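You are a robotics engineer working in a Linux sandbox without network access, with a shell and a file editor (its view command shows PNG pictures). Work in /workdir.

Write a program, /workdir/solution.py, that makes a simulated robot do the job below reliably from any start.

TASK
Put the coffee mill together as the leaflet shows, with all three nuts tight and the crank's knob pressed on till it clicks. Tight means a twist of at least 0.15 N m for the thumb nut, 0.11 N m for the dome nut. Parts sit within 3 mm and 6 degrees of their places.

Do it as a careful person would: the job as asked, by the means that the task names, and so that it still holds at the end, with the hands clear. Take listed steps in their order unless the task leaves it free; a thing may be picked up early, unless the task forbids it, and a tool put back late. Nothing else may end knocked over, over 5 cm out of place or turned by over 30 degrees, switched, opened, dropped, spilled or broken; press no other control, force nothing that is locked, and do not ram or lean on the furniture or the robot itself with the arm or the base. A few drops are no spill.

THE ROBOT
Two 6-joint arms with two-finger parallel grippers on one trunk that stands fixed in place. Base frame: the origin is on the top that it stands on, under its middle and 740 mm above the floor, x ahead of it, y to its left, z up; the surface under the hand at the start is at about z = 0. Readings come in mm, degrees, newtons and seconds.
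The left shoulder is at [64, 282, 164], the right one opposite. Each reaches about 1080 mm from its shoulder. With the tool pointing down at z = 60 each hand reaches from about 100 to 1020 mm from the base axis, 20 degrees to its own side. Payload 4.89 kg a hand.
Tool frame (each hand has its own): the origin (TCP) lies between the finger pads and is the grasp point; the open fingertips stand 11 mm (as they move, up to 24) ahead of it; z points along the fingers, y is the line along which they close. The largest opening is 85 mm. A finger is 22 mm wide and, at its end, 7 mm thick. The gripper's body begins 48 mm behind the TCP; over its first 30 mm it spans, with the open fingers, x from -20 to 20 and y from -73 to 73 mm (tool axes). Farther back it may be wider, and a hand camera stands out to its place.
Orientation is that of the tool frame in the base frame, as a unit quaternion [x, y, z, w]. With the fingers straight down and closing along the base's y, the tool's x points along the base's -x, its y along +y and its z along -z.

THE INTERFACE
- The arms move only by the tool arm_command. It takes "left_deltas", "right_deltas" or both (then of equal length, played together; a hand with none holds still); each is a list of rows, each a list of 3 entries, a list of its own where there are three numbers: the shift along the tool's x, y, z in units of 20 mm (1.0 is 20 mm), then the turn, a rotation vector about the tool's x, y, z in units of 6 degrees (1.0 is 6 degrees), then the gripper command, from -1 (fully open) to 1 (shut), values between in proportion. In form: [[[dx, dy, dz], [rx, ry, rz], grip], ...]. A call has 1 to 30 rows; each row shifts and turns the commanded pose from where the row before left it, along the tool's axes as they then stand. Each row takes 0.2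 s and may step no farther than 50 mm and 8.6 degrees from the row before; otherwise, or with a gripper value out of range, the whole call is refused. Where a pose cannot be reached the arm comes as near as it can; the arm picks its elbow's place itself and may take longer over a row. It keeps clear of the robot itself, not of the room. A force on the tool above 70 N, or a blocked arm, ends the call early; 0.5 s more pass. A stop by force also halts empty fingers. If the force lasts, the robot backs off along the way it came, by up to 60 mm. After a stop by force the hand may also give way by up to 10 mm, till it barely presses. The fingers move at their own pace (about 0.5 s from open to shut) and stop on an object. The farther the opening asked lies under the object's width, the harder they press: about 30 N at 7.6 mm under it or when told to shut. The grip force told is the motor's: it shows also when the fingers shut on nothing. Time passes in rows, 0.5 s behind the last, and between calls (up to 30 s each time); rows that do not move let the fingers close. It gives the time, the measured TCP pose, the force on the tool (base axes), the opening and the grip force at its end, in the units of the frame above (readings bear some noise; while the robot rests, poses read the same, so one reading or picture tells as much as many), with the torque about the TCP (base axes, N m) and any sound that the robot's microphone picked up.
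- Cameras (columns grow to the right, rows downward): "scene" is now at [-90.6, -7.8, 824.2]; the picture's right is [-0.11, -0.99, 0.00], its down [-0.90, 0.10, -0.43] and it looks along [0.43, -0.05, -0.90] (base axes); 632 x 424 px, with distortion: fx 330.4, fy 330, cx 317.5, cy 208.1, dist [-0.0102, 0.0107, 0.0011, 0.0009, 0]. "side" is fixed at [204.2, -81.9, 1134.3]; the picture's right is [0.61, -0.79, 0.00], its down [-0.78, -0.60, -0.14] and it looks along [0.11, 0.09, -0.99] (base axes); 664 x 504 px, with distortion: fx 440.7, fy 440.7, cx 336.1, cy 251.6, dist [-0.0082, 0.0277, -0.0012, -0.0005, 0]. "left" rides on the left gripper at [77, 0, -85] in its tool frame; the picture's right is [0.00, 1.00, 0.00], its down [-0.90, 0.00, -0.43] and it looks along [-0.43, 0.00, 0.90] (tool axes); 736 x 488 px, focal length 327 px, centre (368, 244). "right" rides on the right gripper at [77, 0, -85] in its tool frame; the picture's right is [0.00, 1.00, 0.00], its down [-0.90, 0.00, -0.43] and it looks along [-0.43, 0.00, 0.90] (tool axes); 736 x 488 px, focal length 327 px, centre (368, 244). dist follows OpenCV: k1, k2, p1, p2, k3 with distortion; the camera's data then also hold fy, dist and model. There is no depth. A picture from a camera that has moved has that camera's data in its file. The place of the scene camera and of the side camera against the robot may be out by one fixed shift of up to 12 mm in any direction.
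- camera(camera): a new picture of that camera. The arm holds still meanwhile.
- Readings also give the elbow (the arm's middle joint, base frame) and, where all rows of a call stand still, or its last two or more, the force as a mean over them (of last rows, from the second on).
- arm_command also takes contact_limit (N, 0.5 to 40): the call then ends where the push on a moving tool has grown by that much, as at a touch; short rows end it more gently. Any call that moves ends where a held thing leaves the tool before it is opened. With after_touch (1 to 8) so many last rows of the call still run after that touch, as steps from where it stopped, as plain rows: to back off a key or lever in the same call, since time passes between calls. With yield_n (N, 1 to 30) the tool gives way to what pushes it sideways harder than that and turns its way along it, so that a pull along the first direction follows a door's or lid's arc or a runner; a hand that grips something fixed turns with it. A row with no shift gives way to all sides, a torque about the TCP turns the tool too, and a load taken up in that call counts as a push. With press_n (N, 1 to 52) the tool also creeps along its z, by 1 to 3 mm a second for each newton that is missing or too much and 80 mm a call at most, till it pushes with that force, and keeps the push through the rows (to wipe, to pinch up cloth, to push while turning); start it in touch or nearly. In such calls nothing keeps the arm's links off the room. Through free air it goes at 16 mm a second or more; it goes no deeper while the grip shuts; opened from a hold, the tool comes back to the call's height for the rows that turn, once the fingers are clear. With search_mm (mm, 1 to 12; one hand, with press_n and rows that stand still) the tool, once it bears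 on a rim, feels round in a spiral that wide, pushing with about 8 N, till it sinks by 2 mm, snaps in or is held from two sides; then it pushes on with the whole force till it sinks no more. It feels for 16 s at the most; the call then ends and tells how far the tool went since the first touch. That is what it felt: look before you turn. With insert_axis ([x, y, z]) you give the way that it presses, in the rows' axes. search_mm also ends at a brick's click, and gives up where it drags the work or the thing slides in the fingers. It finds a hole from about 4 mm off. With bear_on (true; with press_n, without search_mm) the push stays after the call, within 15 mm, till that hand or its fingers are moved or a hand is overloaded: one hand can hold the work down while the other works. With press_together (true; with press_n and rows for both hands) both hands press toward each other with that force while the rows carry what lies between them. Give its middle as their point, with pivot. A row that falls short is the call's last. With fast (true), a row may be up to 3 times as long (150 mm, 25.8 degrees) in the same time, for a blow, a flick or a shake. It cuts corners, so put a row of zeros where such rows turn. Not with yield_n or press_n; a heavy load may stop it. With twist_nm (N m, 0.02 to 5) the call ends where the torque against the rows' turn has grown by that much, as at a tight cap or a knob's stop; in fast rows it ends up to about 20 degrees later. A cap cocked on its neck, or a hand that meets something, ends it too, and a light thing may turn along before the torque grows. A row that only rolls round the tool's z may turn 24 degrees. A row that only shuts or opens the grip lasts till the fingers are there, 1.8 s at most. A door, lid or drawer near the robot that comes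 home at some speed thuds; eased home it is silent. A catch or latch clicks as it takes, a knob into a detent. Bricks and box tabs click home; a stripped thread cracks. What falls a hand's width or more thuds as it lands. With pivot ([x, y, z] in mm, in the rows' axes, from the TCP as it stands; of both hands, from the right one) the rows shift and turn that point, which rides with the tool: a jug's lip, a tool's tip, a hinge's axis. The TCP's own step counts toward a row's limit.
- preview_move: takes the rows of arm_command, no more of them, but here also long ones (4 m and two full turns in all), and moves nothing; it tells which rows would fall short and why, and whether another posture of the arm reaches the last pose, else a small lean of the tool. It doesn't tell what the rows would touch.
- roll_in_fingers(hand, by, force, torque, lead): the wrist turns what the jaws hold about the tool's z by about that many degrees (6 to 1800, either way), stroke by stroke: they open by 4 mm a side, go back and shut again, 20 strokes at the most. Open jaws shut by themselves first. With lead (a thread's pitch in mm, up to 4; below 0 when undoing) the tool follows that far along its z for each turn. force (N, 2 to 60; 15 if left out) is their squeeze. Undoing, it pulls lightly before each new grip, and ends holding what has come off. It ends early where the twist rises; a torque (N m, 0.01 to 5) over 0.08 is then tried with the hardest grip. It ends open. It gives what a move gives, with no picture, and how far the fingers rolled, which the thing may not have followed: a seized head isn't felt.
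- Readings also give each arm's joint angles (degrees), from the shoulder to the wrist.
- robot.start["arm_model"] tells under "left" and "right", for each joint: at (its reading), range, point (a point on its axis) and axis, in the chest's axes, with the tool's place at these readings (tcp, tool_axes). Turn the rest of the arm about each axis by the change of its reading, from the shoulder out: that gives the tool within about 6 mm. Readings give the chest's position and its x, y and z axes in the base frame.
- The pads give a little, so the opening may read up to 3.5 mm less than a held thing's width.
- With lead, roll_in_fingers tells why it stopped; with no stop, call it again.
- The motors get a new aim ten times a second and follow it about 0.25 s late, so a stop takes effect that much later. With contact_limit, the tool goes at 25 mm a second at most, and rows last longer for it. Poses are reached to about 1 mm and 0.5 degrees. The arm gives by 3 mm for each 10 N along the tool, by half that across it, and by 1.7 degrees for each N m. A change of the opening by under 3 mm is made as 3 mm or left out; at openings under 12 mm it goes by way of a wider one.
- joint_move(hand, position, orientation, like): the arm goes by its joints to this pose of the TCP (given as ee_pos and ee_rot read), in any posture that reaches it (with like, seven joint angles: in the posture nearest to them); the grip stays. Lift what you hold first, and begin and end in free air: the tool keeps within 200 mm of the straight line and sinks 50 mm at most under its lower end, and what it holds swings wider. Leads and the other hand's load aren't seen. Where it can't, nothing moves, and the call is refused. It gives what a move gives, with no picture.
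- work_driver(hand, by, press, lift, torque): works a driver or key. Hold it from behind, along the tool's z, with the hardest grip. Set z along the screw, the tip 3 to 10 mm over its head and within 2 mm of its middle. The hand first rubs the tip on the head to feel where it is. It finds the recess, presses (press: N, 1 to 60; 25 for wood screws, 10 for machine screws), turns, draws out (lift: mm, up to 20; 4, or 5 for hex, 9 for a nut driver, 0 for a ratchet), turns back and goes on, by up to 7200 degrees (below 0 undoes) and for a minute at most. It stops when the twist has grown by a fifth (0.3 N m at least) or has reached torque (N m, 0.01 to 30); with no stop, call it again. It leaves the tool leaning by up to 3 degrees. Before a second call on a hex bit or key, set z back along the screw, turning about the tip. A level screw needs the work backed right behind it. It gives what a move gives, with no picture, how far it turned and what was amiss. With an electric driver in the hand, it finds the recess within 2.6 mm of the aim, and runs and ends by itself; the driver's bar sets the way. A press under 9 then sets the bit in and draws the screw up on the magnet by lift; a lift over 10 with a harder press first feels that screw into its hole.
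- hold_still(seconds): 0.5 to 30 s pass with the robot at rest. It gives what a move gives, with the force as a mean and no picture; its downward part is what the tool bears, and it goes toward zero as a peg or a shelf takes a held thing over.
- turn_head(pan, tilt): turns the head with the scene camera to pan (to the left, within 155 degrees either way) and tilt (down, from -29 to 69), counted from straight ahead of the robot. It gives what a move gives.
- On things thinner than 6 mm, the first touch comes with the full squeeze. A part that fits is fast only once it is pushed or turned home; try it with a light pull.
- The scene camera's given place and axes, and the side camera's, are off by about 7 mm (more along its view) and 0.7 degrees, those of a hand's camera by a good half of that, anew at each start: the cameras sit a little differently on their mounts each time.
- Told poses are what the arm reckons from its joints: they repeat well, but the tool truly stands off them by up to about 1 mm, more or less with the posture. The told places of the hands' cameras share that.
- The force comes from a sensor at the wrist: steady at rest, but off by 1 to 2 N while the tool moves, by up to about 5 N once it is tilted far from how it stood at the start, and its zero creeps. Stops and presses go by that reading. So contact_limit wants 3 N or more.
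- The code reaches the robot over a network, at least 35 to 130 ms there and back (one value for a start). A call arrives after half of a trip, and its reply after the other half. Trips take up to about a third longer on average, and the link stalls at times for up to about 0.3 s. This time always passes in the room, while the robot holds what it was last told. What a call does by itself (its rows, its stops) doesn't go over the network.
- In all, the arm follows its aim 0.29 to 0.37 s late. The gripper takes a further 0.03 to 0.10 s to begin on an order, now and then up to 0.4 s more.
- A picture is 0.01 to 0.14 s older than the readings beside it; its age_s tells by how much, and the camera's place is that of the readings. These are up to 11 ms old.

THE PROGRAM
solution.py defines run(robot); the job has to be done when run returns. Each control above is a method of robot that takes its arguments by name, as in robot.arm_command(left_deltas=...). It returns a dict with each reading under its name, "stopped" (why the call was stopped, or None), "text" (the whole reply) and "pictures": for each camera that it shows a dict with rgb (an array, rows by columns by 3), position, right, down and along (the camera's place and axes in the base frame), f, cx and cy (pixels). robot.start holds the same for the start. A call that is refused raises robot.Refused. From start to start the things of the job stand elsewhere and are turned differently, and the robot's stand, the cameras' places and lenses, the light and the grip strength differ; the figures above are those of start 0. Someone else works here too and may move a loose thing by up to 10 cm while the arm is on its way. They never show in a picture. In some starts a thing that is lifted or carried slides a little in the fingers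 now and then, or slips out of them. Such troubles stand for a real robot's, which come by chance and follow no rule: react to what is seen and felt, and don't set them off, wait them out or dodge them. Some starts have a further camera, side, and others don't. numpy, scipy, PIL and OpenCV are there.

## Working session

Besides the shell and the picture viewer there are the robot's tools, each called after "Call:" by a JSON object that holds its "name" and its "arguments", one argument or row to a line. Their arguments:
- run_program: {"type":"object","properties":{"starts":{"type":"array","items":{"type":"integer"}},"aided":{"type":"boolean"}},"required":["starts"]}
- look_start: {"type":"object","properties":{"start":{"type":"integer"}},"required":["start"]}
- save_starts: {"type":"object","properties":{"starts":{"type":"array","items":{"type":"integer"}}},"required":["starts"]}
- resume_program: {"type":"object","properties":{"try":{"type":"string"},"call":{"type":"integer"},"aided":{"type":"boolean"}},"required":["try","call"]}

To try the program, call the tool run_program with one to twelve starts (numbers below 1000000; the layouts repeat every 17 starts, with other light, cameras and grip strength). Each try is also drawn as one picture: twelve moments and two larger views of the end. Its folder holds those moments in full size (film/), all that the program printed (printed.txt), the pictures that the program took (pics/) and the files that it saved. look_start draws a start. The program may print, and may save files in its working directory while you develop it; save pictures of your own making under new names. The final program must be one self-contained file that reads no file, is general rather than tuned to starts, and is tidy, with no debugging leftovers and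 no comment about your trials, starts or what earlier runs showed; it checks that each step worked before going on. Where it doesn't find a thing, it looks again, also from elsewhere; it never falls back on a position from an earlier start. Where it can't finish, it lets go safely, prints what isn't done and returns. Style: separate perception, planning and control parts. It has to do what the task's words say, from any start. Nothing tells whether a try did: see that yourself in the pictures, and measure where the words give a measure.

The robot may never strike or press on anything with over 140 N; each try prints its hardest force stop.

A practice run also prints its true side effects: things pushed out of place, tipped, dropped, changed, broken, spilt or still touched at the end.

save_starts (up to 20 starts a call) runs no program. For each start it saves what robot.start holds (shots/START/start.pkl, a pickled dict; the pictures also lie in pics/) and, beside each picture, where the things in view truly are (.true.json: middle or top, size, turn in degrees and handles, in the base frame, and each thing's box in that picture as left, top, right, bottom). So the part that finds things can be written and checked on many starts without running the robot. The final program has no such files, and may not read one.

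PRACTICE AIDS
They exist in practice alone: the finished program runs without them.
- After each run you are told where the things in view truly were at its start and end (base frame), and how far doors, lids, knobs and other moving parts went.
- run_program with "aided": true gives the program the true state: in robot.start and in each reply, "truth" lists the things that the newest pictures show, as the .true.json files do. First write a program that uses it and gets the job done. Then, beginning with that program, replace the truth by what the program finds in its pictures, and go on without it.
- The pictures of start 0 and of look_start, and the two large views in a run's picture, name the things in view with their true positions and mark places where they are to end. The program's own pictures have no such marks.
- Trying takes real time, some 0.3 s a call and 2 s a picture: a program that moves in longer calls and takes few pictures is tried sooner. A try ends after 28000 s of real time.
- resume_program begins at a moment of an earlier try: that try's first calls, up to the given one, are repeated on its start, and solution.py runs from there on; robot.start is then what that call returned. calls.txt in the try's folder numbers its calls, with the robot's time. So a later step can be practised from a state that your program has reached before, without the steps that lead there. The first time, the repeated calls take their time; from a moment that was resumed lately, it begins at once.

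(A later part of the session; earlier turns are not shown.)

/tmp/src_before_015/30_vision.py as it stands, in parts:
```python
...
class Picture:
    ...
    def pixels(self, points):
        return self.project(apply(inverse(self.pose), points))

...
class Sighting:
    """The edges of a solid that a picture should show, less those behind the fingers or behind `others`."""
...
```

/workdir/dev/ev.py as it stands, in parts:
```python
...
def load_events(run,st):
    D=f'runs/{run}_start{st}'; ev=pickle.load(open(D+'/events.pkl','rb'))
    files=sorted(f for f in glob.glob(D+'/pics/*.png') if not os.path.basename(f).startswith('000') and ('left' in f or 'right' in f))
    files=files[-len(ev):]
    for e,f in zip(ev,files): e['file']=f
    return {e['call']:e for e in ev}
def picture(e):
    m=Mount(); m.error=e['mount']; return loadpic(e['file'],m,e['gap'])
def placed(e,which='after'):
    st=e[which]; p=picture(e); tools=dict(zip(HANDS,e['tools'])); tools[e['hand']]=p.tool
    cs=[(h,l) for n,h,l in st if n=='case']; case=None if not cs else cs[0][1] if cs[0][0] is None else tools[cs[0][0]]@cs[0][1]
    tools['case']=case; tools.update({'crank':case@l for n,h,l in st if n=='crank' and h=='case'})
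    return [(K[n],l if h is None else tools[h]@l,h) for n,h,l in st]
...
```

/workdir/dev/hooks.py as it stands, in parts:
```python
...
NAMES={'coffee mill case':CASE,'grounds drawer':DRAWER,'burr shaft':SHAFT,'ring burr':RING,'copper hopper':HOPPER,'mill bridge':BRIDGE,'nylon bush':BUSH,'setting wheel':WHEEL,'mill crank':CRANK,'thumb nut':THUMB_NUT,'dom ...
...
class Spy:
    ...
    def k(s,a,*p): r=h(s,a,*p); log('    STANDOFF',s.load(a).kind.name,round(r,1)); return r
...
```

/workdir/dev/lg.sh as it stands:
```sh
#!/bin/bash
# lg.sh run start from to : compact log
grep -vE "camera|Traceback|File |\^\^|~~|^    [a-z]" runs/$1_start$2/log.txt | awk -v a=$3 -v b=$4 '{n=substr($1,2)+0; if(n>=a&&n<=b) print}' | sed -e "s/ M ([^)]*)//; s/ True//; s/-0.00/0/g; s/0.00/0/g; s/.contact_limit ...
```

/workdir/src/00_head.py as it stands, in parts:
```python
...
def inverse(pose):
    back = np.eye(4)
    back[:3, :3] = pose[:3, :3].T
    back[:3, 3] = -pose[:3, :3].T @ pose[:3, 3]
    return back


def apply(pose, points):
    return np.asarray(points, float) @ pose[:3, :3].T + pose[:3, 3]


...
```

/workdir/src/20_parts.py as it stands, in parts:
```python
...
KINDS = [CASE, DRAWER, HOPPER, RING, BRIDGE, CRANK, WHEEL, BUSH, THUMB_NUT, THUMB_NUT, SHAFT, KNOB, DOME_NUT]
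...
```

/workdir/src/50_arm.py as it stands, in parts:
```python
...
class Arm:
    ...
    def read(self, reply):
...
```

Call:
{"name": "run_program", "arguments": {
  "starts": [29,30,31,38],
  "aided": true
}}

```text
start 29: the program ran to its end; ended at 1176 s after 406 calls; force stops 0; side effects: none; picture: runs/015_start29/film.png
truly, at the start (base frame, mm): coffee mill case middle [418.0, -52.0, 74.0], turned 101.0 degrees; grounds drawer middle [328.0, 241.0, 23.0], turned 176.0 degrees; burr shaft middle [201.0, -10.0, 58.0], turned 26.0 degrees; ring burr middle [165.0, -122.0, 10.0], turned -107.0 degrees; copper hopper middle [559.0, -248.0, 20.0], turned -6.0 degrees; mill bridge middle [394.0, 86.0, 5.0], turned 15.0 degrees; nylon bush middle [436.0, 190.0, 5.0], turned 75.0 degrees; setting wheel middle [263.0, -181.0, 4.0], turned -99.0 degrees; mill crank middle [273.0, 430.0, 13.0], turned 64.0 degrees; thumb nut middle [542.0, 338.0, 7.0], turned -26.0 degrees; thumb nut middle [197.0, 170.0, 7.0], turned -170.0 degrees; dome nut middle [305.0, -101.0, 10.0], turned 87.0 degrees; crank knob middle [363.0, -209.0, 15.0], turned 4.0 degrees; mill leaflet middle [630.0, 56.0, 133.0], turned -90.0 degrees
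truly, at the end (base frame, mm): coffee mill case middle [339.0, 16.0, 74.0], turned 27.0 degrees; grounds drawer middle [348.0, -1.0, 37.0], turned 27.0 degrees; burr shaft middle [339.0, 16.0, 121.0], turned 110.0 degrees; ring burr middle [339.0, 17.0, 90.0], turned -95.0 degrees; copper hopper middle [339.0, 16.0, 107.0], turned -45.0 degrees; mill bridge middle [339.0, 16.0, 134.0], turned 27.0 degrees; nylon bush middle [339.0, 16.0, 143.0], turned 14.0 degrees; setting wheel middle [339.0, 16.0, 152.0], turned -113.0 degrees; mill crank middle [320.0, 54.0, 171.0], turned 117.0 degrees; thumb nut middle [290.0, -9.0, 146.0], turned 146.0 degrees; thumb nut middle [388.0, 41.0, 146.0], turned -44.0 degrees; dome nut middle [338.0, 16.0, 180.0], turned -93.0 degrees; crank knob middle [300.0, 93.0, 188.0], turned -78.0 degrees; tap leaflet middle [434.0, -670.0, 133.0], turned -90.0 degrees; espresso coffee pod middle [345.0, 533.0, 22.0], turned -64.0 degrees; spacer sleeve middle [445.0, 585.0, 22.0], turned 90.0 degrees
Trying again: the bridge is not as it seemed: the fingers closed to 0.0 mm on it.
Trying again: the case slipped out of the fingers.
Trying again: the case is no longer in its place.
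The coffee mill is put together.
t 1175.7 calls 406 cpu 135

start 30: the program ran to its end; ended at 1065 s after 363 calls; force stops 0; side effects: none; picture: runs/015_start30/film.png
truly, at the start (base frame, mm): coffee mill case middle [264.0, -35.0, 74.0], turned 92.0 degrees; grounds drawer middle [334.0, 109.0, 23.0], turned -93.0 degrees; burr shaft middle [135.0, -109.0, 58.0], turned -37.0 degrees; ring burr middle [465.0, -393.0, 10.0], turned -6.0 degrees; copper hopper middle [443.0, -103.0, 20.0], turned -87.0 degrees; mill bridge middle [395.0, 289.0, 5.0], turned 165.0 degrees; nylon bush middle [154.0, 172.0, 5.0], turned 18.0 degrees; setting wheel middle [326.0, -241.0, 4.0], turned -92.0 degrees; mill crank middle [106.0, 252.0, 13.0], turned 156.0 degrees; thumb nut middle [371.0, 204.0, 7.0], turned 45.0 degrees; thumb nut middle [413.0, 1.0, 7.0], turned -5.0 degrees; dome nut middle [394.0, -291.0, 10.0], turned 159.0 degrees; crank knob middle [337.0, -175.0, 15.0], turned 0.0 degrees; mill leaflet middle [614.0, 26.0, 133.0], turned -89.0 degrees
truly, at the end (base frame, mm): coffee mill case middle [302.0, -47.0, 74.0], turned 170.0 degrees; grounds drawer middle [305.0, -28.0, 37.0], turned 170.0 degrees; burr shaft middle [302.0, -47.0, 121.0], turned -61.0 degrees; ring burr middle [302.0, -47.0, 90.0], turned 43.0 degrees; copper hopper middle [301.0, -47.0, 107.0], turned -68.0 degrees; mill bridge middle [301.0, -47.0, 134.0], turned 170.0 degrees; nylon bush middle [302.0, -47.0, 143.0], turned -25.0 degrees; setting wheel middle [302.0, -47.0, 152.0], turned -86.0 degrees; mill crank middle [339.0, -26.0, 167.0], turned 29.0 degrees; thumb nut middle [356.0, -57.0, 146.0], turned -162.0 degrees; thumb nut middle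 [248.0, -37.0, 146.0], turned -143.0 degrees; dome nut middle [331.0, 101.0, 10.0], turned -173.0 degrees; crank knob middle [257.0, -175.0, 21.0], turned -44.0 degrees; spacer sleeve middle [445.0, 485.0, 22.0], turned 90.0 degrees; espresso coffee pod middle [345.0, 433.0, 22.0], turned -64.0 degrees; espresso coffee pod middle [345.0, 515.0, 22.0], turned -81.0 degrees
Trying again: the dome nut has slid in the fingers.
Trying again: the dome nut has slid in the fingers.
Trying again: the dome nut has slid in the fingers.
Trying again: the dome nut has slid in the fingers.
Trying again: the dome nut has slid in the fingers.
Trying again: the dome nut has slid in the fingers.
Stopped: the dome nut has slid in the fingers. Not done: tighten the dome nut; turn the crank as the leaflet shows; press on the knob; check the crank's direction.
t 1065.4 calls 363 cpu 126

start 31: the program ran to its end; ended at 416 s after 155 calls; force stops 0; side effects: none; picture: runs/015_start31/film.png
truly, at the start (base frame, mm): coffee mill case middle [274.0, 36.0, 74.0], turned 6.0 degrees; grounds drawer middle [333.0, 229.0, 23.0], turned 104.0 degrees; burr shaft middle [400.0, -136.0, 58.0], turned 42.0 degrees; ring burr middle [136.0, -13.0, 10.0], turned -62.0 degrees; copper hopper middle [532.0, -378.0, 20.0], turned -23.0 degrees; mill bridge middle [515.0, 275.0, 5.0], turned 170.0 degrees; nylon bush middle [490.0, 195.0, 5.0], turned 73.0 degrees; setting wheel middle [344.0, -326.0, 4.0], turned 69.0 degrees; mill crank middle [435.0, 91.0, 13.0], turned 82.0 degrees; thumb nut middle [145.0, 261.0, 7.0], turned -55.0 degrees; thumb nut middle [225.0, 155.0, 7.0], turned -15.0 degrees; dome nut middle [414.0, -218.0, 10.0], turned 96.0 degrees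; crank knob middle [219.0, -262.0, 15.0], turned 17.0 degrees; mill leaflet middle [632.0, -20.0, 133.0], turned -90.0 degrees; spacer sleeve middle [445.0, 535.0, 22.0], turned 90.0 degrees; espresso coffee pod middle [345.0, 483.0, 22.0], turned -64.0 degrees
truly, at the end (base frame, mm): coffee mill case middle [274.0, 36.0, 74.0], turned 6.0 degrees; grounds drawer middle [333.0, 229.0, 23.0], turned 104.0 degrees; burr shaft middle [400.0, -136.0, 58.0], turned 42.0 degrees; ring burr middle [136.0, -13.0, 10.0], turned -62.0 degrees; copper hopper middle [532.0, -378.0, 20.0], turned -23.0 degrees; mill bridge middle [515.0, 275.0, 5.0], turned 170.0 degrees; nylon bush middle [490.0, 195.0, 5.0], turned 73.0 degrees; setting wheel middle [344.0, -326.0, 4.0], turned 69.0 degrees; mill crank middle [435.0, 91.0, 13.0], turned 82.0 degrees; thumb nut middle [145.0, 261.0, 7.0], turned -55.0 degrees; thumb nut middle [225.0, 155.0, 7.0], turned -15.0 degrees; dome nut middle [414.0, -218.0, 10.0], turned 96.0 degrees; crank knob middle [219.0, -262.0, 15.0], turned 17.0 degrees; espresso coffee pod middle [345.0, 483.0, 22.0], turned -64.0 degrees; spacer sleeve middle [445.0, 535.0, 22.0], turned 90.0 degrees; espresso coffee pod middle [345.0, 565.0, 22.0], turned -81.0 degrees
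Trying again: the burr shaft is not free: the fingers met something on their way down.
Trying again: the burr shaft is not free: the fingers met something on their way down.
Trying again: the burr shaft is not free: the fingers met something on their way down.
Trying again: the burr shaft is not free: the fingers met something on their way down.
Trying again: the burr shaft is not free: the fingers met something on their way down.
Trying again: the burr shaft is not free: the fingers met something on their way down.
Stopped: the burr shaft is not free: the fingers met something on their way down. Not done: put in the drawer; fit the burr shaft; fit the ring burr; fit the hopper; fit the bridge; tighten the first thumb nut; tighten the second thumb nut; fit the bush; fit the setting wheel; fit the crank; tighten the dome nut; turn the crank as the leaflet shows; press on the knob; check the crank's direction.
t 416.5 calls 155 cpu 106

start 38: the program ran to its end; ended at 1133 s after 436 calls; force stops 0; side effects: none; picture: runs/015_start38/film.png
truly, at the start (base frame, mm): coffee mill case middle [238.0, -101.0, 74.0], turned 112.0 degrees; grounds drawer middle [219.0, 95.0, 23.0], turned 47.0 degrees; burr shaft middle [179.0, -291.0, 58.0], turned 180.0 degrees; ring burr middle [492.0, -487.0, 10.0], turned 178.0 degrees; copper hopper middle [420.0, -223.0, 20.0], turned -83.0 degrees; mill bridge middle [480.0, -42.0, 5.0], turned 82.0 degrees; nylon bush middle [429.0, 201.0, 5.0], turned 142.0 degrees; setting wheel middle [389.0, -415.0, 4.0], turned 124.0 degrees; mill crank middle [409.0, 257.0, 13.0], turned 8.0 degrees; thumb nut middle [206.0, 284.0, 7.0], turned 17.0 degrees; thumb nut middle [485.0, 119.0, 7.0], turned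 73.0 degrees; dome nut middle [394.0, -23.0, 10.0], turned 7.0 degrees; crank knob middle [346.0, -494.0, 15.0], turned 37.0 degrees; mill leaflet middle [627.0, -124.0, 133.0], turned -90.0 degrees
truly, at the end (base frame, mm): coffee mill case middle [248.0, -81.0, 74.0], turned 110.0 degrees; grounds drawer middle [269.0, -73.0, 37.0], turned 110.0 degrees; burr shaft middle [248.0, -81.0, 121.0], turned -162.0 degrees; ring burr middle [249.0, -81.0, 90.0], turned -113.0 degrees; copper hopper middle [249.0, -80.0, 107.0], turned -15.0 degrees; mill bridge middle [249.0, -81.0, 134.0], turned 110.0 degrees; nylon bush middle [249.0, -81.0, 143.0], turned 43.0 degrees; setting wheel middle [249.0, -81.0, 152.0], turned 178.0 degrees; mill crank middle [208.0, -94.0, 167.0], turned -162.0 degrees; thumb nut middle [267.0, -133.0, 146.0], turned 152.0 degrees; thumb nut middle [230.0, -29.0, 146.0], turned 175.0 degrees; dome nut middle [539.0, 180.0, 12.0], turned 75.0 degrees; crank knob middle [346.0, -494.0, 15.0], turned 37.0 degrees; spacer sleeve middle [447.0, 440.0, 22.0], turned 87.0 degrees; espresso coffee pod middle [345.0, 465.0, 22.0], turned -81.0 degrees; espresso coffee pod middle [345.0, 383.0, 22.0], turned -64.0 degrees
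Trying again: the case is no longer in its place.
Trying again: the dome nut slipped out of the fingers.
Trying again: the dome nut slipped out of the fingers.
Trying again: the dome nut is not as it seemed: the fingers closed to 19.9 mm on it.
Trying again: the dome nut slipped out of the fingers.
Trying again: the dome nut has slid in the fingers.
Trying again: the dome nut does not catch on its thread.
Stopped: the dome nut slipped out of the fingers. Not done: tighten the dome nut; turn the crank as the leaflet shows; press on the knob; check the crank's direction.
t 1133.1 calls 436 cpu 154
```

```bash
cd /workdir; for s in 29 30 31 38; do echo == $s; grep -E "FIND|LINTEL" runs/015_start$s/log.txt | head -16 | sed -E 's/^\[[0-9]+ [0-9]+s\] +//; s/FIND //; s/ up 1.0//' | tr '\n' ';'; echo; grep -E "CHECKPOINT|TROUBLE" runs/015_start$s/log.txt | sed 's/CHECKPOINT //' | cut -c1-60 | tr '\n' ' '; echo; done
```

```text
== 29
case (416 -53 -0) yaw 101 (0.61) next 0.00 6;drawer (327 240 -0) yaw 176 (0.71) next 0.00 6;hopper (558 -247 -0) yaw 0 (0.89) next 0.00 1;ring burr (164 -122 0) yaw 0 (0.80) next 0.32 18;bridge (393 86 -0) yaw 15 (0.79) next 0.39 6;crank (255 393 0) yaw 64 (0.69) next 0.00 6;setting wheel (262 -181 0) yaw 0 (0.69) next 0.00 1;bush (436 190 -0) yaw 0 (0.81) next 0.35 12;thumb nut (197 171 0) yaw 0 (0.81) next 0.76 4;thumb nut (542 337 -0) yaw 0 (0.76) next 0.00 2;burr shaft (199 -10 -0) yaw 0 (0.66) next 0.30 12;knob (383 -207 11) yaw -174 up 0.2 (0.46) next 0.20 42;dome nut (303 -101 0) yaw -0 (0.69) next 0.42 12;LINTEL yaw -79 0.126;bridge (448 157 -0) yaw 15 (0.86) next 0.47 6;LINTEL yaw -79 0.122;
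[40 99s] parts [50 150s] TROUBLE the bridge is not as it seemed: the finger [67 183s] TROUBLE the case slipped out of the fingers [101 253s] TROUBLE the case is no longer in its place [149 358s] drawer [160 376s] shaft [173 400s] burr [187 423s] hopper [210 458s] bridge [234 618s] first [258 798s] second [269 816s] bush [280 836s] wheel [300 878s] crank [365 1091s] dome [374 1111s] shows2 [405 1170s] knob [405 1170s] direction2 
== 30
case (263 -36 -0) yaw -88 (0.74) next 0.00 6;drawer (334 108 -0) yaw -94 (0.68) next 0.00 6;hopper (442 -105 -0) yaw 0 (0.82) next 0.00 1;ring burr (463 -395 0) yaw 0 (0.88) next 0.34 18;bridge (395 288 -1) yaw 165 (0.79) next 0.40 6;crank (143 234 -1) yaw 156 (0.69) next 0.37 6;setting wheel (324 -242 0) yaw 0 (0.80) next 0.00 1;bush (154 171 -0) yaw 0 (0.76) next 0.35 12;thumb nut (370 203 -0) yaw 0 (0.78) next 0.77 4;thumb nut (412 -0 -0) yaw -0 (0.77) next 0.00 2;burr shaft (134 -110 0) yaw 0 (0.70) next 0.32 12;knob (356 -176 11) yaw -179 up 0.2 (0.48) next 0.19 42;dome nut (393 -292 0) yaw 0 (0.62) next 0.41 12;LINTEL yaw -88 0.114;LINTEL yaw 92 0.685;
[40 99s] parts [83 226s] drawer [94 245s] shaft [107 269s] burr [120 290s] hopper [143 327s] bridge [169 487s] first [193 653s] second [205 679s] bush [216 698s] wheel [247 774s] crank [264 818s] TROUBLE the dome nut has slid in the fingers [279 854s] TROUBLE the dome nut has slid in the fingers [296 894s] TROUBLE the dome nut has slid in the fingers [311 933s] TROUBLE the dome nut has slid in the fingers [326 972s] TROUBLE the dome nut has slid in the fingers [343 1014s] TROUBLE the dome nut has slid in the fingers [358 1050s] TROUBLE the dome nut has slid in the fingers 
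== 31
case (273 36 0) yaw 6 (0.56) next 0.00 6;drawer (332 229 -0) yaw 104 (0.68) next 0.00 6;hopper (531 -377 -0) yaw -0 (0.86) next 0.00 1;ring burr (136 -13 0) yaw 0 (0.77) next 0.37 18;bridge (514 275 -0) yaw 170 (0.82) next 0.40 6;crank (428 50 -0) yaw 81 (0.75) next 0.09 6;setting wheel (344 -326 -0) yaw 0 (0.81) next 0.23 3;bush (490 195 -0) yaw 0 (0.84) next 0.46 12;thumb nut (226 154 -0) yaw 0 (0.73) next 0.67 4;thumb nut (145 260 -0) yaw 0 (0.67) next 0.00 2;burr shaft (400 -136 -0) yaw 0 (0.62) next 0.29 12;knob (238 -256 11) yaw -163 up 0.2 (0.52) next 0.22 41;dome nut (415 -217 0) yaw -0 (0.61) next 0.47 12;LINTEL yaw 6 0.595;LINTEL yaw -174 0.140;burr shaft (400 -135 0) yaw 0 (0.64) next 0.39 12;
[40 99s] parts [49 157s] TROUBLE the burr shaft is not free: the fingers me [66 199s] TROUBLE the burr shaft is not free: the fingers me [83 240s] TROUBLE the burr shaft is not free: the fingers me [100 285s] TROUBLE the burr shaft is not free: the fingers m [118 326s] TROUBLE the burr shaft is not free: the fingers m [136 369s] TROUBLE the burr shaft is not free: the fingers m [154 411s] TROUBLE the burr shaft is not free: the fingers m 
== 38
case (238 -101 -1) yaw -67 (0.69) next 0.00 6;drawer (220 97 -0) yaw 47 (0.72) next 0.21 6;hopper (421 -223 -0) yaw -0 (0.86) next 0.00 1;ring burr (493 -488 -0) yaw 0 (0.84) next 0.39 18;bridge (481 -42 -0) yaw 82 (0.83) next 0.41 6;crank (369 252 0) yaw 8 (0.73) next 0.18 6;setting wheel (389 -415 -0) yaw 0 (0.78) next 0.00 1;bush (430 201 -0) yaw 0 (0.88) next 0.35 12;thumb nut (486 119 -0) yaw 0 (0.75) next 0.72 7;thumb nut (207 285 -0) yaw -0 (0.72) next 0.00 5;burr shaft (180 -290 -0) yaw 0 (0.63) next 0.59 12;knob (363 -482 11) yaw -144 up 0.2 (0.44) next 0.20 42;dome nut (395 -23 -0) yaw 0 (0.57) next 0.46 12;LINTEL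 yaw -68 0.126;LINTEL yaw 112 0.785;case (249 -81 -0) yaw -70 (0.59) next 0.00 6;
[40 96s] parts [72 192s] drawer [93 233s] shaft [107 274s] burr [121 298s] hopper [135 318s] bridge [168 432s] first [212 577s] second [223 596s] bush [235 622s] wheel [248 649s] TROUBLE the case is no longer in its place [286 755s] crank [294 769s] TROUBLE the dome nut slipped out of the fingers [310 804s] TROUBLE the dome nut slipped out of the fingers [338 871s] TROUBLE the dome nut is not as it seemed: the fin [354 905s] TROUBLE the dome nut slipped out of the fingers [380 966s] TROUBLE the dome nut has slid in the fingers [433 1120s] TROUBLE the dome nut does not catch on its threa [434 1123s] TROUBLE in recovery the dome nut slipped out of  
```

```bash
cd /workdir && dev/lg.sh 015 31 44 68 200 | grep -v FIND
```

```text
[44 145s] r 29  pos (258.3 183.7 163.7) F (-0.1 0.4 -0.1) gap 85.1
[45 145s]     spot case change (0.69 -3.26 0.19 0 0 -0.20) at (274.3 34.3 -1.3) sup 0.78/0.66
[45 145s]     LINTEL yaw -174 0.140
[45 145s] TAKE burr shaft right cost 1.2 lean 0 touch 24.0 yaw -120>-120 from (400 -136 -0) to (405 -125 0) cpu 62
[46 152s] r 15  pos (400.3 -136.2 140.4) F (-0.3 0.4 0.5) gap 34.0
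[47 152s]     spot burr shaft change (-0.25 -0.20 -0.01 0 0 0) at (399.7 -136.1 -0.0) sup 0.75/1.00
[48 156s] r 17 {cl: 8.0} pos (400.2 -136.2 68.6) F (-0.6 0.2 1.1) gap 34.0 | ROW 17 : touch
[49 157s] r 3  pos (399.1 -136.2 140.0) F (-0.3 -0.2 -0.7) gap 34.0
[49 157s] TROUBLE the burr shaft is not free: the fingers met something on their way down
[49 157s] RECOVER
[50 161s] r 10  pos (349.7 -196.1 229.8) F (-0.5 -0.1 -0.6) gap 85.1
[52 164s] r 9  pos (459.8 -136.4 229.6) F (-0.1 0.0 -0.2) gap 85.1
[54 167s] r 9  pos (350.1 -76.6 230.3) F (-0.4 -0.5 -0.3) gap 85.1
[55 167s]     spot knob change (-0.19 0.56 -0.01 0 0 -0.23) at (238.2 -255.0 11.2) sup 0.62/1.00
[55 167s]     spot dome nut change (-0.34 0.32 0 0 0 0) at (414.2 -217.1 0.1) sup 0.62/1.00
[56 172s] r 10  pos (274.2 33.8 250.6) F (-0.4 -0.5 1.2) gap 85.1
[57 172s]     spot case change (-0.45 1.69 0.86 0 0 0.12) at (273.8 36.0 -0.5) sup 0.81/1.00
[58 179s] r 30  pos (288.9 -111.0 164.5) F (-0.4 0.8 0.7) gap 85.1
[59 180s] r 2  pos (288.9 -111.0 164.5) F (-0.3 0.8 0.4) gap 85.1
[60 180s]     spot case change (-0.34 0.76 -0.09 0 0 -0.04) at (273.5 36.8 -0.5) sup 0.64/0.73
[60 180s]     LINTEL yaw 6 0.635
[61 187s] r 29  pos (258.7 184.3 165.3) F (0.0 -1.0 -0.3) gap 85.1
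[62 187s]     spot case change (0.39 -2.10 -0.43 0 0 -0.01) at (273.9 34.7 -1.0) sup 0.79/0.68
[62 187s]     LINTEL yaw -174 0.115
[62 187s] TAKE burr shaft right cost 1.2 lean 0 touch 24.0 yaw -120>-120 from (400 -135 0) to (405 -125 0) cpu 68
[63 193s] r 15  pos (400.3 -135.7 140.6) F (-0.8 0.4 0.5) gap 34.4
[64 193s]     spot burr shaft change (-0.15 -0.70 -0.01 0 0 0) at (399.6 -136.1 0.0) sup 0.74/1.00
[65 197s] r 17 {cl: 8.0} pos (399.4 -135.3 68.7) F (-1.2 0.0 0.9) gap 34.4 | ROW 17 : touch
[66 199s] r 3  pos (399.4 -136.7 140.5) F (-0.7 -0.1 0.1) gap 34.4
[66 199s] TROUBLE the burr shaft is not free: the fingers met something on their way down
[66 199s] RECOVER
[67 202s] r 10  pos (349.0 -196.1 229.5) F (-0.2 0.2 0.0) gap 85.1
```

```bash
cd /workdir && dev/lg.sh 015 30 247 280 200 | grep -v FIND | grep -E "gauge|TAKE|TROU|spot dome|STAND"; echo; dev/lg.sh 015 38 286 434 220 | grep -E "dome|TAKE|TROU|STAND|held|heard|gap 19"
```

```text
[247 774s] TAKE dome nut right cost 1.8 lean 0.0 touch 8.0 yaw 0>4 from (393 -292 0) to (302 -48 170) cpu 98
[252 789s]     spot dome nut change (0.59 1.18 0.01 0 0 0) at (393.1 -291.2 0.1) sup 0.55/1.00
[255 793s]     gauge_gripped dome nut None change (-0.30 0 0 0 0 0) at (392.8 -291.5 0.4) sup 0.61/0.66
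[257 797s]     gauge_carried dome nut False change (0.04 -0.05 -0.02 0 -0.01 0) at (300.9 -48.6 229.8) sup 0.63/0.66 0.66/0.66
[264 818s]     gauge_carried dome nut change (-0.28 -0.09 -1.23 -0.02 -6.38 0.02) at (300.5 -48.2 197.6) sup 0.41/0.66 0.58/0.66
[264 818s] TROUBLE the dome nut has slid in the fingers
[270 840s]     gauge_carried dome nut change (0.14 0 0.18 0 -0.01 0) at (329.1 -200.6 24.8) sup 0.68/0.66 0.68/0.67
[272 843s] TAKE dome nut right cost 1.2 lean 0.0 touch 8.0 yaw 105>109 from (330 -200 0) to (301 -48 169) cpu 103
[274 846s]     spot dome nut change (-0.98 0.56 0.01 0 0 0) at (329.3 -199.2 0.0) sup 0.76/1.00
[277 851s]     gauge_gripped dome nut None change (-0.03 -0.03 0 0 0 0) at (329.1 -199.0 0.3) sup 0.46/0.66
[279 854s]     gauge_carried dome nut change (-0.60 0.03 -0.69 0.03 -8.19 -0.05) at (301.5 -47.8 231.3) sup 0.63/0.66 0.78/0.66
[279 854s] TROUBLE the dome nut has slid in the fingers

[286 755s] TAKE dome nut left cost 1.3 lean 0.0 touch 8.0 yaw -150>170 from (355 75 0) to (249 -80 168) cpu 110
[290 763s]     spot dome nut change (2.31 0.23 0 0 0 0) at (357.6 75.5 0.0) sup 0.42/1.00
[293 767s]     gauge_gripped dome nut None change (-3.63 -0.04 0.01 0 0 0) at (355.0 75.0 -0.6) sup 0.49/0.68
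[294 769s] l 13  pos (326.0 -9.6 147.0) F (0.7 -0.5 -0.5) gap 0.0 | ROW 5 : the held thing left the tool; the commanded pose is now the measured one
[294 769s] TROUBLE the dome nut slipped out of the fingers
[300 779s]     FIND dome nut (348 67 -0) yaw 0 up 1.0 (0.51) next 0.34 16
[302 785s] TAKE dome nut left cost 1.3 lean 0.0 touch 8.0 yaw -180>155 from (348 67 -0) to (249 -80 170) cpu 117
[304 790s]     spot dome nut change (-0.17 5.68 -0.01 0 0 0) at (348.0 72.4 -0.0) sup 0.39/1.00
[307 794s]     gauge_gripped dome nut None change (-1.42 -0.02 0 0 0 0) at (347.5 71.9 -0.4) sup 0.46/0.70
[309 797s]     gauge_carried dome nut False change (0.17 0.05 0.11 0 0 0) at (250.8 -79.5 229.9) sup 0.48/0.71 0.55/0.72
[310 804s] l 30  pos (444.6 406.2 369.8) F (0.4 0.2 0.1) gap 0.0 | heard: thud / ROW 26 : the held thing left the tool; the commanded pose is now the measured one
[310 804s] TROUBLE the dome nut slipped out of the fingers
[316 813s]     FIND dome nut (428 400 0) yaw 0 up 1.0 (0.53) next 0.50 12
[318 821s] TAKE dome nut right cost 5.6 lean 24 touch 5.9 yaw 135>165 from (428 400 0) to (330 150 0) cpu 124
[324 842s]     spot dome nut change (-9.43 1.36 0 0 0 0) at (418.8 401.1 0.0) sup 0.53/1.00
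[327 846s]     gauge_gripped dome nut None change (1.30 0.16 -0.59 0 0 0) at (419.7 400.3 0.4) sup 0.34/0.74
[329 850s]     gauge_carried dome nut change (-1.67 -0.34 -1.34 -0.06 -10.74 0.01) at (329.3 151.6 26.8) sup 0.35/0.74 0.56/0.71
[331 853s] TAKE dome nut left cost 1.8 lean 0.0 touch 8.0 yaw -105>-160 from (330 150 0) to (249 -80 169) cpu 126
[334 866s]     spot dome nut change (3.38 -2.06 0 0 0 0) at (333.7 148.2 -0.0) sup 0.36/1.00
[336 869s] l 1  pos (334.2 146.7 25.6) F (0.3 0.2 -0.3) gap 19.9
[338 871s] TROUBLE the dome nut is not as it seemed: the fingers closed to 19.9 mm on it
[344 882s]     FIND dome nut (343 148 -0) yaw 0 up 1.0 (0.43) next 0 7
[346 887s] TAKE dome nut left cost 1.4 lean 0.0 touch 8.0 yaw -150>155 from (343 148 -0) to (249 -80 169) cpu 130
[348 892s]     spot dome nut change (-8.06 0.12 0.01 0 0 0) at (334.6 148.4 -0.0) sup 0.42/1.00
[351 897s]     gauge_gripped dome nut None change (-2.61 -0.29 -0.02 0 0 0) at (334.0 147.8 -0.5) sup 0.36/0.97
[353 900s]     gauge_carried dome nut False change (0 -0.20 0.01 0 0 0) at (251.0 -80.5 228.5) sup 0.38/0.89 0.37/0.98
[354 905s] l 30  pos (458.8 224.7 335.8) F (0.5 0.5 -0.2) gap 0.0 | heard: thud / ROW 17 : the held thing left the tool; the commanded pose is now the measured one
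[354 905s] TROUBLE the dome nut slipped out of the fingers
[360 915s]     FIND dome nut (473 185 0) yaw 0 up 1.0 (0.55) next 0.39 10
[362 920s] TAKE dome nut left cost 1.4 lean 0.0 touch 8.0 yaw -165>155 from (473 185 0) to (249 -80 169) cpu 136
[364 926s]     spot dome nut change (-3.55 -0.22 0 0 0 0) at (469.8 184.7 0.0) sup 0.44/1.00
[367 930s]     gauge_gripped dome nut None change (-1.88 0.33 0 0 0 0) at (469.3 183.8 -0.2) sup 0.50/0.86
[369 934s]     gauge_carried dome nut False change (0.05 0.16 0 0 0 0) at (249.9 -79.6 228.6) sup 0.48/0.82 0.53/0.82
[374 952s] r 1  pos (152.6 -112.6 166.7) F (-2.3 -2.8 1.0) gap 19.9
[378 961s]     gauge_carried dome nut False change (-0.10 -0.16 -0.09 0 0 0) at (250.0 -79.7 193.9) sup 0.41/0.67 0.44/0.67
[380 966s]     gauge_carried dome nut change (0.03 -0.25 -2.79 -0.05 0.20 0) at (250.6 -79.2 197.0) sup 0.18/0.67 0.44/0.67
[380 966s] TROUBLE the dome nut has slid in the fingers
[386 986s]     gauge_carried dome nut change (-0.03 -0.04 -0.04 0 0 0) at (330.1 176.1 23.8) sup 0.33/0.67 0.36/0.76
[388 989s] TAKE dome nut left cost 1.2 lean 0.0 touch 8.0 yaw -0>-70 from (330 175 0) to (249 -81 169) cpu 143
[390 992s]     spot dome nut change (-2.76 0.32 0 0 0 0) at (327.5 175.6 0.0) sup 0.48/1.00
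[393 996s]     gauge_gripped dome nut None change (-3.29 -0.17 0.01 0 0 0) at (330.1 175.2 -0.1) sup 0.44/0.67
[395 1000s]     gauge_carried dome nut False change (-0.06 0.05 -0.06 0 0 0) at (248.1 -79.0 229.0) sup 0.44/0.68 0.46/0.67
[399 1014s] r 1  pos (151.5 -112.6 166.4) F (-2.7 -2.7 1.2) gap 19.9
[402 1021s]     gauge_carried dome nut False change (0.01 0.04 -0.01 0 0 0) at (248.1 -78.6 194.3) sup 0.45/0.67 0.45/0.67
[404 1024s]     gauge_carried dome nut False change (0.06 -0.02 0.04 0 0.01 0) at (247.5 -76.1 194.3) sup 0.52/0.67 0.55/0.70
[406 1026s]     gauge_carried dome nut False change (-0.04 0.02 -0.04 0 0.01 0) at (248.8 -80.2 183.6) sup 0.54/0.67 0.60/0.71
[407 1029s]     STANDOFF dome nut 10.7
[412 1041s]     gauge_carried dome nut False change (0.02 0.04 0 0 0.01 0) at (248.5 -78.7 194.4) sup 0.43/0.67 0.42/0.81
[414 1046s]     gauge_carried dome nut False change (0.02 -0.04 0 0 0.01 0) at (249.4 -78.3 194.3) sup 0.54/0.67 0.56/0.71
[416 1048s]     gauge_carried dome nut False change (-0.03 0.03 -0.04 0 0.01 0) at (248.0 -80.1 183.3) sup 0.54/0.67 0.53/0.67
[417 1050s]     STANDOFF dome nut 10.4
[423 1080s]     gauge_carried dome nut False change (0.08 0.10 0.05 0 0.01 0) at (250.3 -81.1 193.9) sup 0.42/0.67 0.39/0.81
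[425 1085s]     gauge_carried dome nut False change (-0.03 -0.02 -1.19 0 -1.28 0) at (251.3 -79.9 195.6) sup 0.35/0.67 0.53/0.67
[427 1087s]     gauge_carried dome nut False change (0 0 -0.02 0 0 0) at (249.7 -80.4 183.1) sup 0.59/0.67 0.61/0.67
[428 1090s]     STANDOFF dome nut 10.5
[433 1120s] TROUBLE the dome nut does not catch on its thread
[434 1123s] l 30  pos (432.6 128.4 291.6) F (-0.1 0.0 -0.1) gap 0.0 | heard: thud / ROW 14 : the held thing left the tool; the commanded pose is now the measured one
[434 1123s] TROUBLE in recovery the dome nut slipped out of the fingers
```

```bash
cd /workdir && cat dev/evc.py; cat > dev/evz.py <<'E'
# evz.py kind run:start:call ... zoomed crops round a kind, plain and with belief (green) and truth (red)
__name__='m'
exec(open('dev/sv.py').read())
kind=[k for k in KINDS if k.name.startswith(sys.argv[1])][0]; tiles=[]; R=float(os.environ.get('R',26))
for a in sys.argv[2:]:
    run,st,c=a.split(':')[:3]; e=load_events(run,st)[int(c)]; p=picture(e); items=placed(e)
    P=min((P for k,P,h in items if k is kind),key=lambda P:np.linalg.norm(P[:3,3]-p.tool[:3,3])); mid=apply(P,kind.solid.middle); c0=p.pixels(mid); r=int(R*p.focal/apply(inverse(p.pose),mid)[2])
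    im=cv2.resize(cv2.getRectSubPix(p.rgb,(2*r,2*r),tuple(map(float,c0))),(260,260),interpolation=cv2.INTER_CUBIC); im2=im.copy()
    for q in p.pixels(apply(P,Sighting(p,kind.solid,P).points)): cv2.circle(im2,tuple(np.round((q-c0+r)*130/r).astype(int)),1,(0,255,0),-1)
    T=[t for t in e['truth'] or [] if NAMES.get(t['name']) is kind]
    for t in T: print(a,'belief',mid.round(1),'truth',t['centre'],'tilt',t['tilt'])
    cv2.putText(im,a,(4,16),0,0.55,(255,255,0),1); tiles.append(np.vstack([im,im2]))
n=6; tiles+=[tiles[0]*0]*(-len(tiles)%n if len(tiles)>n else 0)
Image.fromarray(np.vstack([np.hstack(tiles[i:i+n]) for i in range(0,len(tiles),n)])).save('v/e.png')
E
python3 dev/evz.py dome 015:30:252 015:30:255 015:30:257 015:30:264 015:30:277 015:30:279 015:38:290 015:38:293 015:38:304 015:38:307 015:38:380 015:38:393
```

```text
# evc.py kind run:st:call[:n|:b] ... close-ups round a part
exec(open('dev/ev.py').read().split("if __name__")[0])
ims=[]; kind=eval(sys.argv[1])
for a in sys.argv[2:]:
    run,st,c=a.split(':')[:3]; e=load_events(run,st)[int(c)]; p=picture(e); items=placed(e,'before' if a.endswith(':b') else 'after')
    P=min([P for k,P,h in items if k is kind],key=lambda P:np.linalg.norm(P[:3,3]-p.tool[:3,3])); m=apply(P,kind.solid.middle); u=p.pixels(m); d=np.linalg.norm(p.pose[:3,3]-m); r=int(kind.solid.radius*1.25*327/d)
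    S=6 if r<70 else 3; im=draw(p,[] if a.endswith(':n') else [(k.solid,P) for k,P,h in items],S,None,every=1)
    im=cv2.getRectSubPix(im,(2*r*S,2*r*S),tuple(map(float,(u+0.5)*S))); im=cv2.resize(im,(380,380),interpolation=cv2.INTER_AREA); cv2.putText(im,a,(4,18),0,0.6,(0,255,255),1); ims.append(im)
sheet(ims,min(len(ims),5),380,380,os.environ.get('OUT','v/e.png'))
015:30:252 belief [ 393.1 -291.2   10.1] truth [394.0, -291.0, 10.0] tilt 0
015:30:255 belief [ 392.9 -291.5   10.4] truth [394.0, -291.0, 10.0] tilt 0
015:30:257 belief [301.  -48.5 239.8] truth [302.0, -48.0, 239.0] tilt 0
015:30:264 belief [299.5 -48.2 207.5] truth [301.0, -47.0, 206.0] tilt 0
015:30:277 belief [ 329.1 -199.    10.3] truth [330.0, -199.0, 10.0] tilt 0
015:30:279 belief [302.1 -49.2 241.2] truth [303.0, -48.0, 241.0] tilt 0
015:38:290 belief [357.6  75.5  10. ] truth [355.0, 74.0, 10.0] tilt 0
015:38:293 belief [355.1  75.    9.4] truth [355.0, 74.0, 10.0] tilt 0
015:38:304 belief [348.   72.4  10. ] truth [348.0, 66.0, 10.0] tilt 0
015:38:307 belief [347.5  71.9   9.6] truth [348.0, 71.0, 10.0] tilt 1
015:38:380 belief [250.6 -79.2 207. ] truth [251.0, -81.0, 210.0] tilt 106
015:38:393 belief [330.1 175.2   9.9] truth [329.0, 175.0, 12.0] tilt 107
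```

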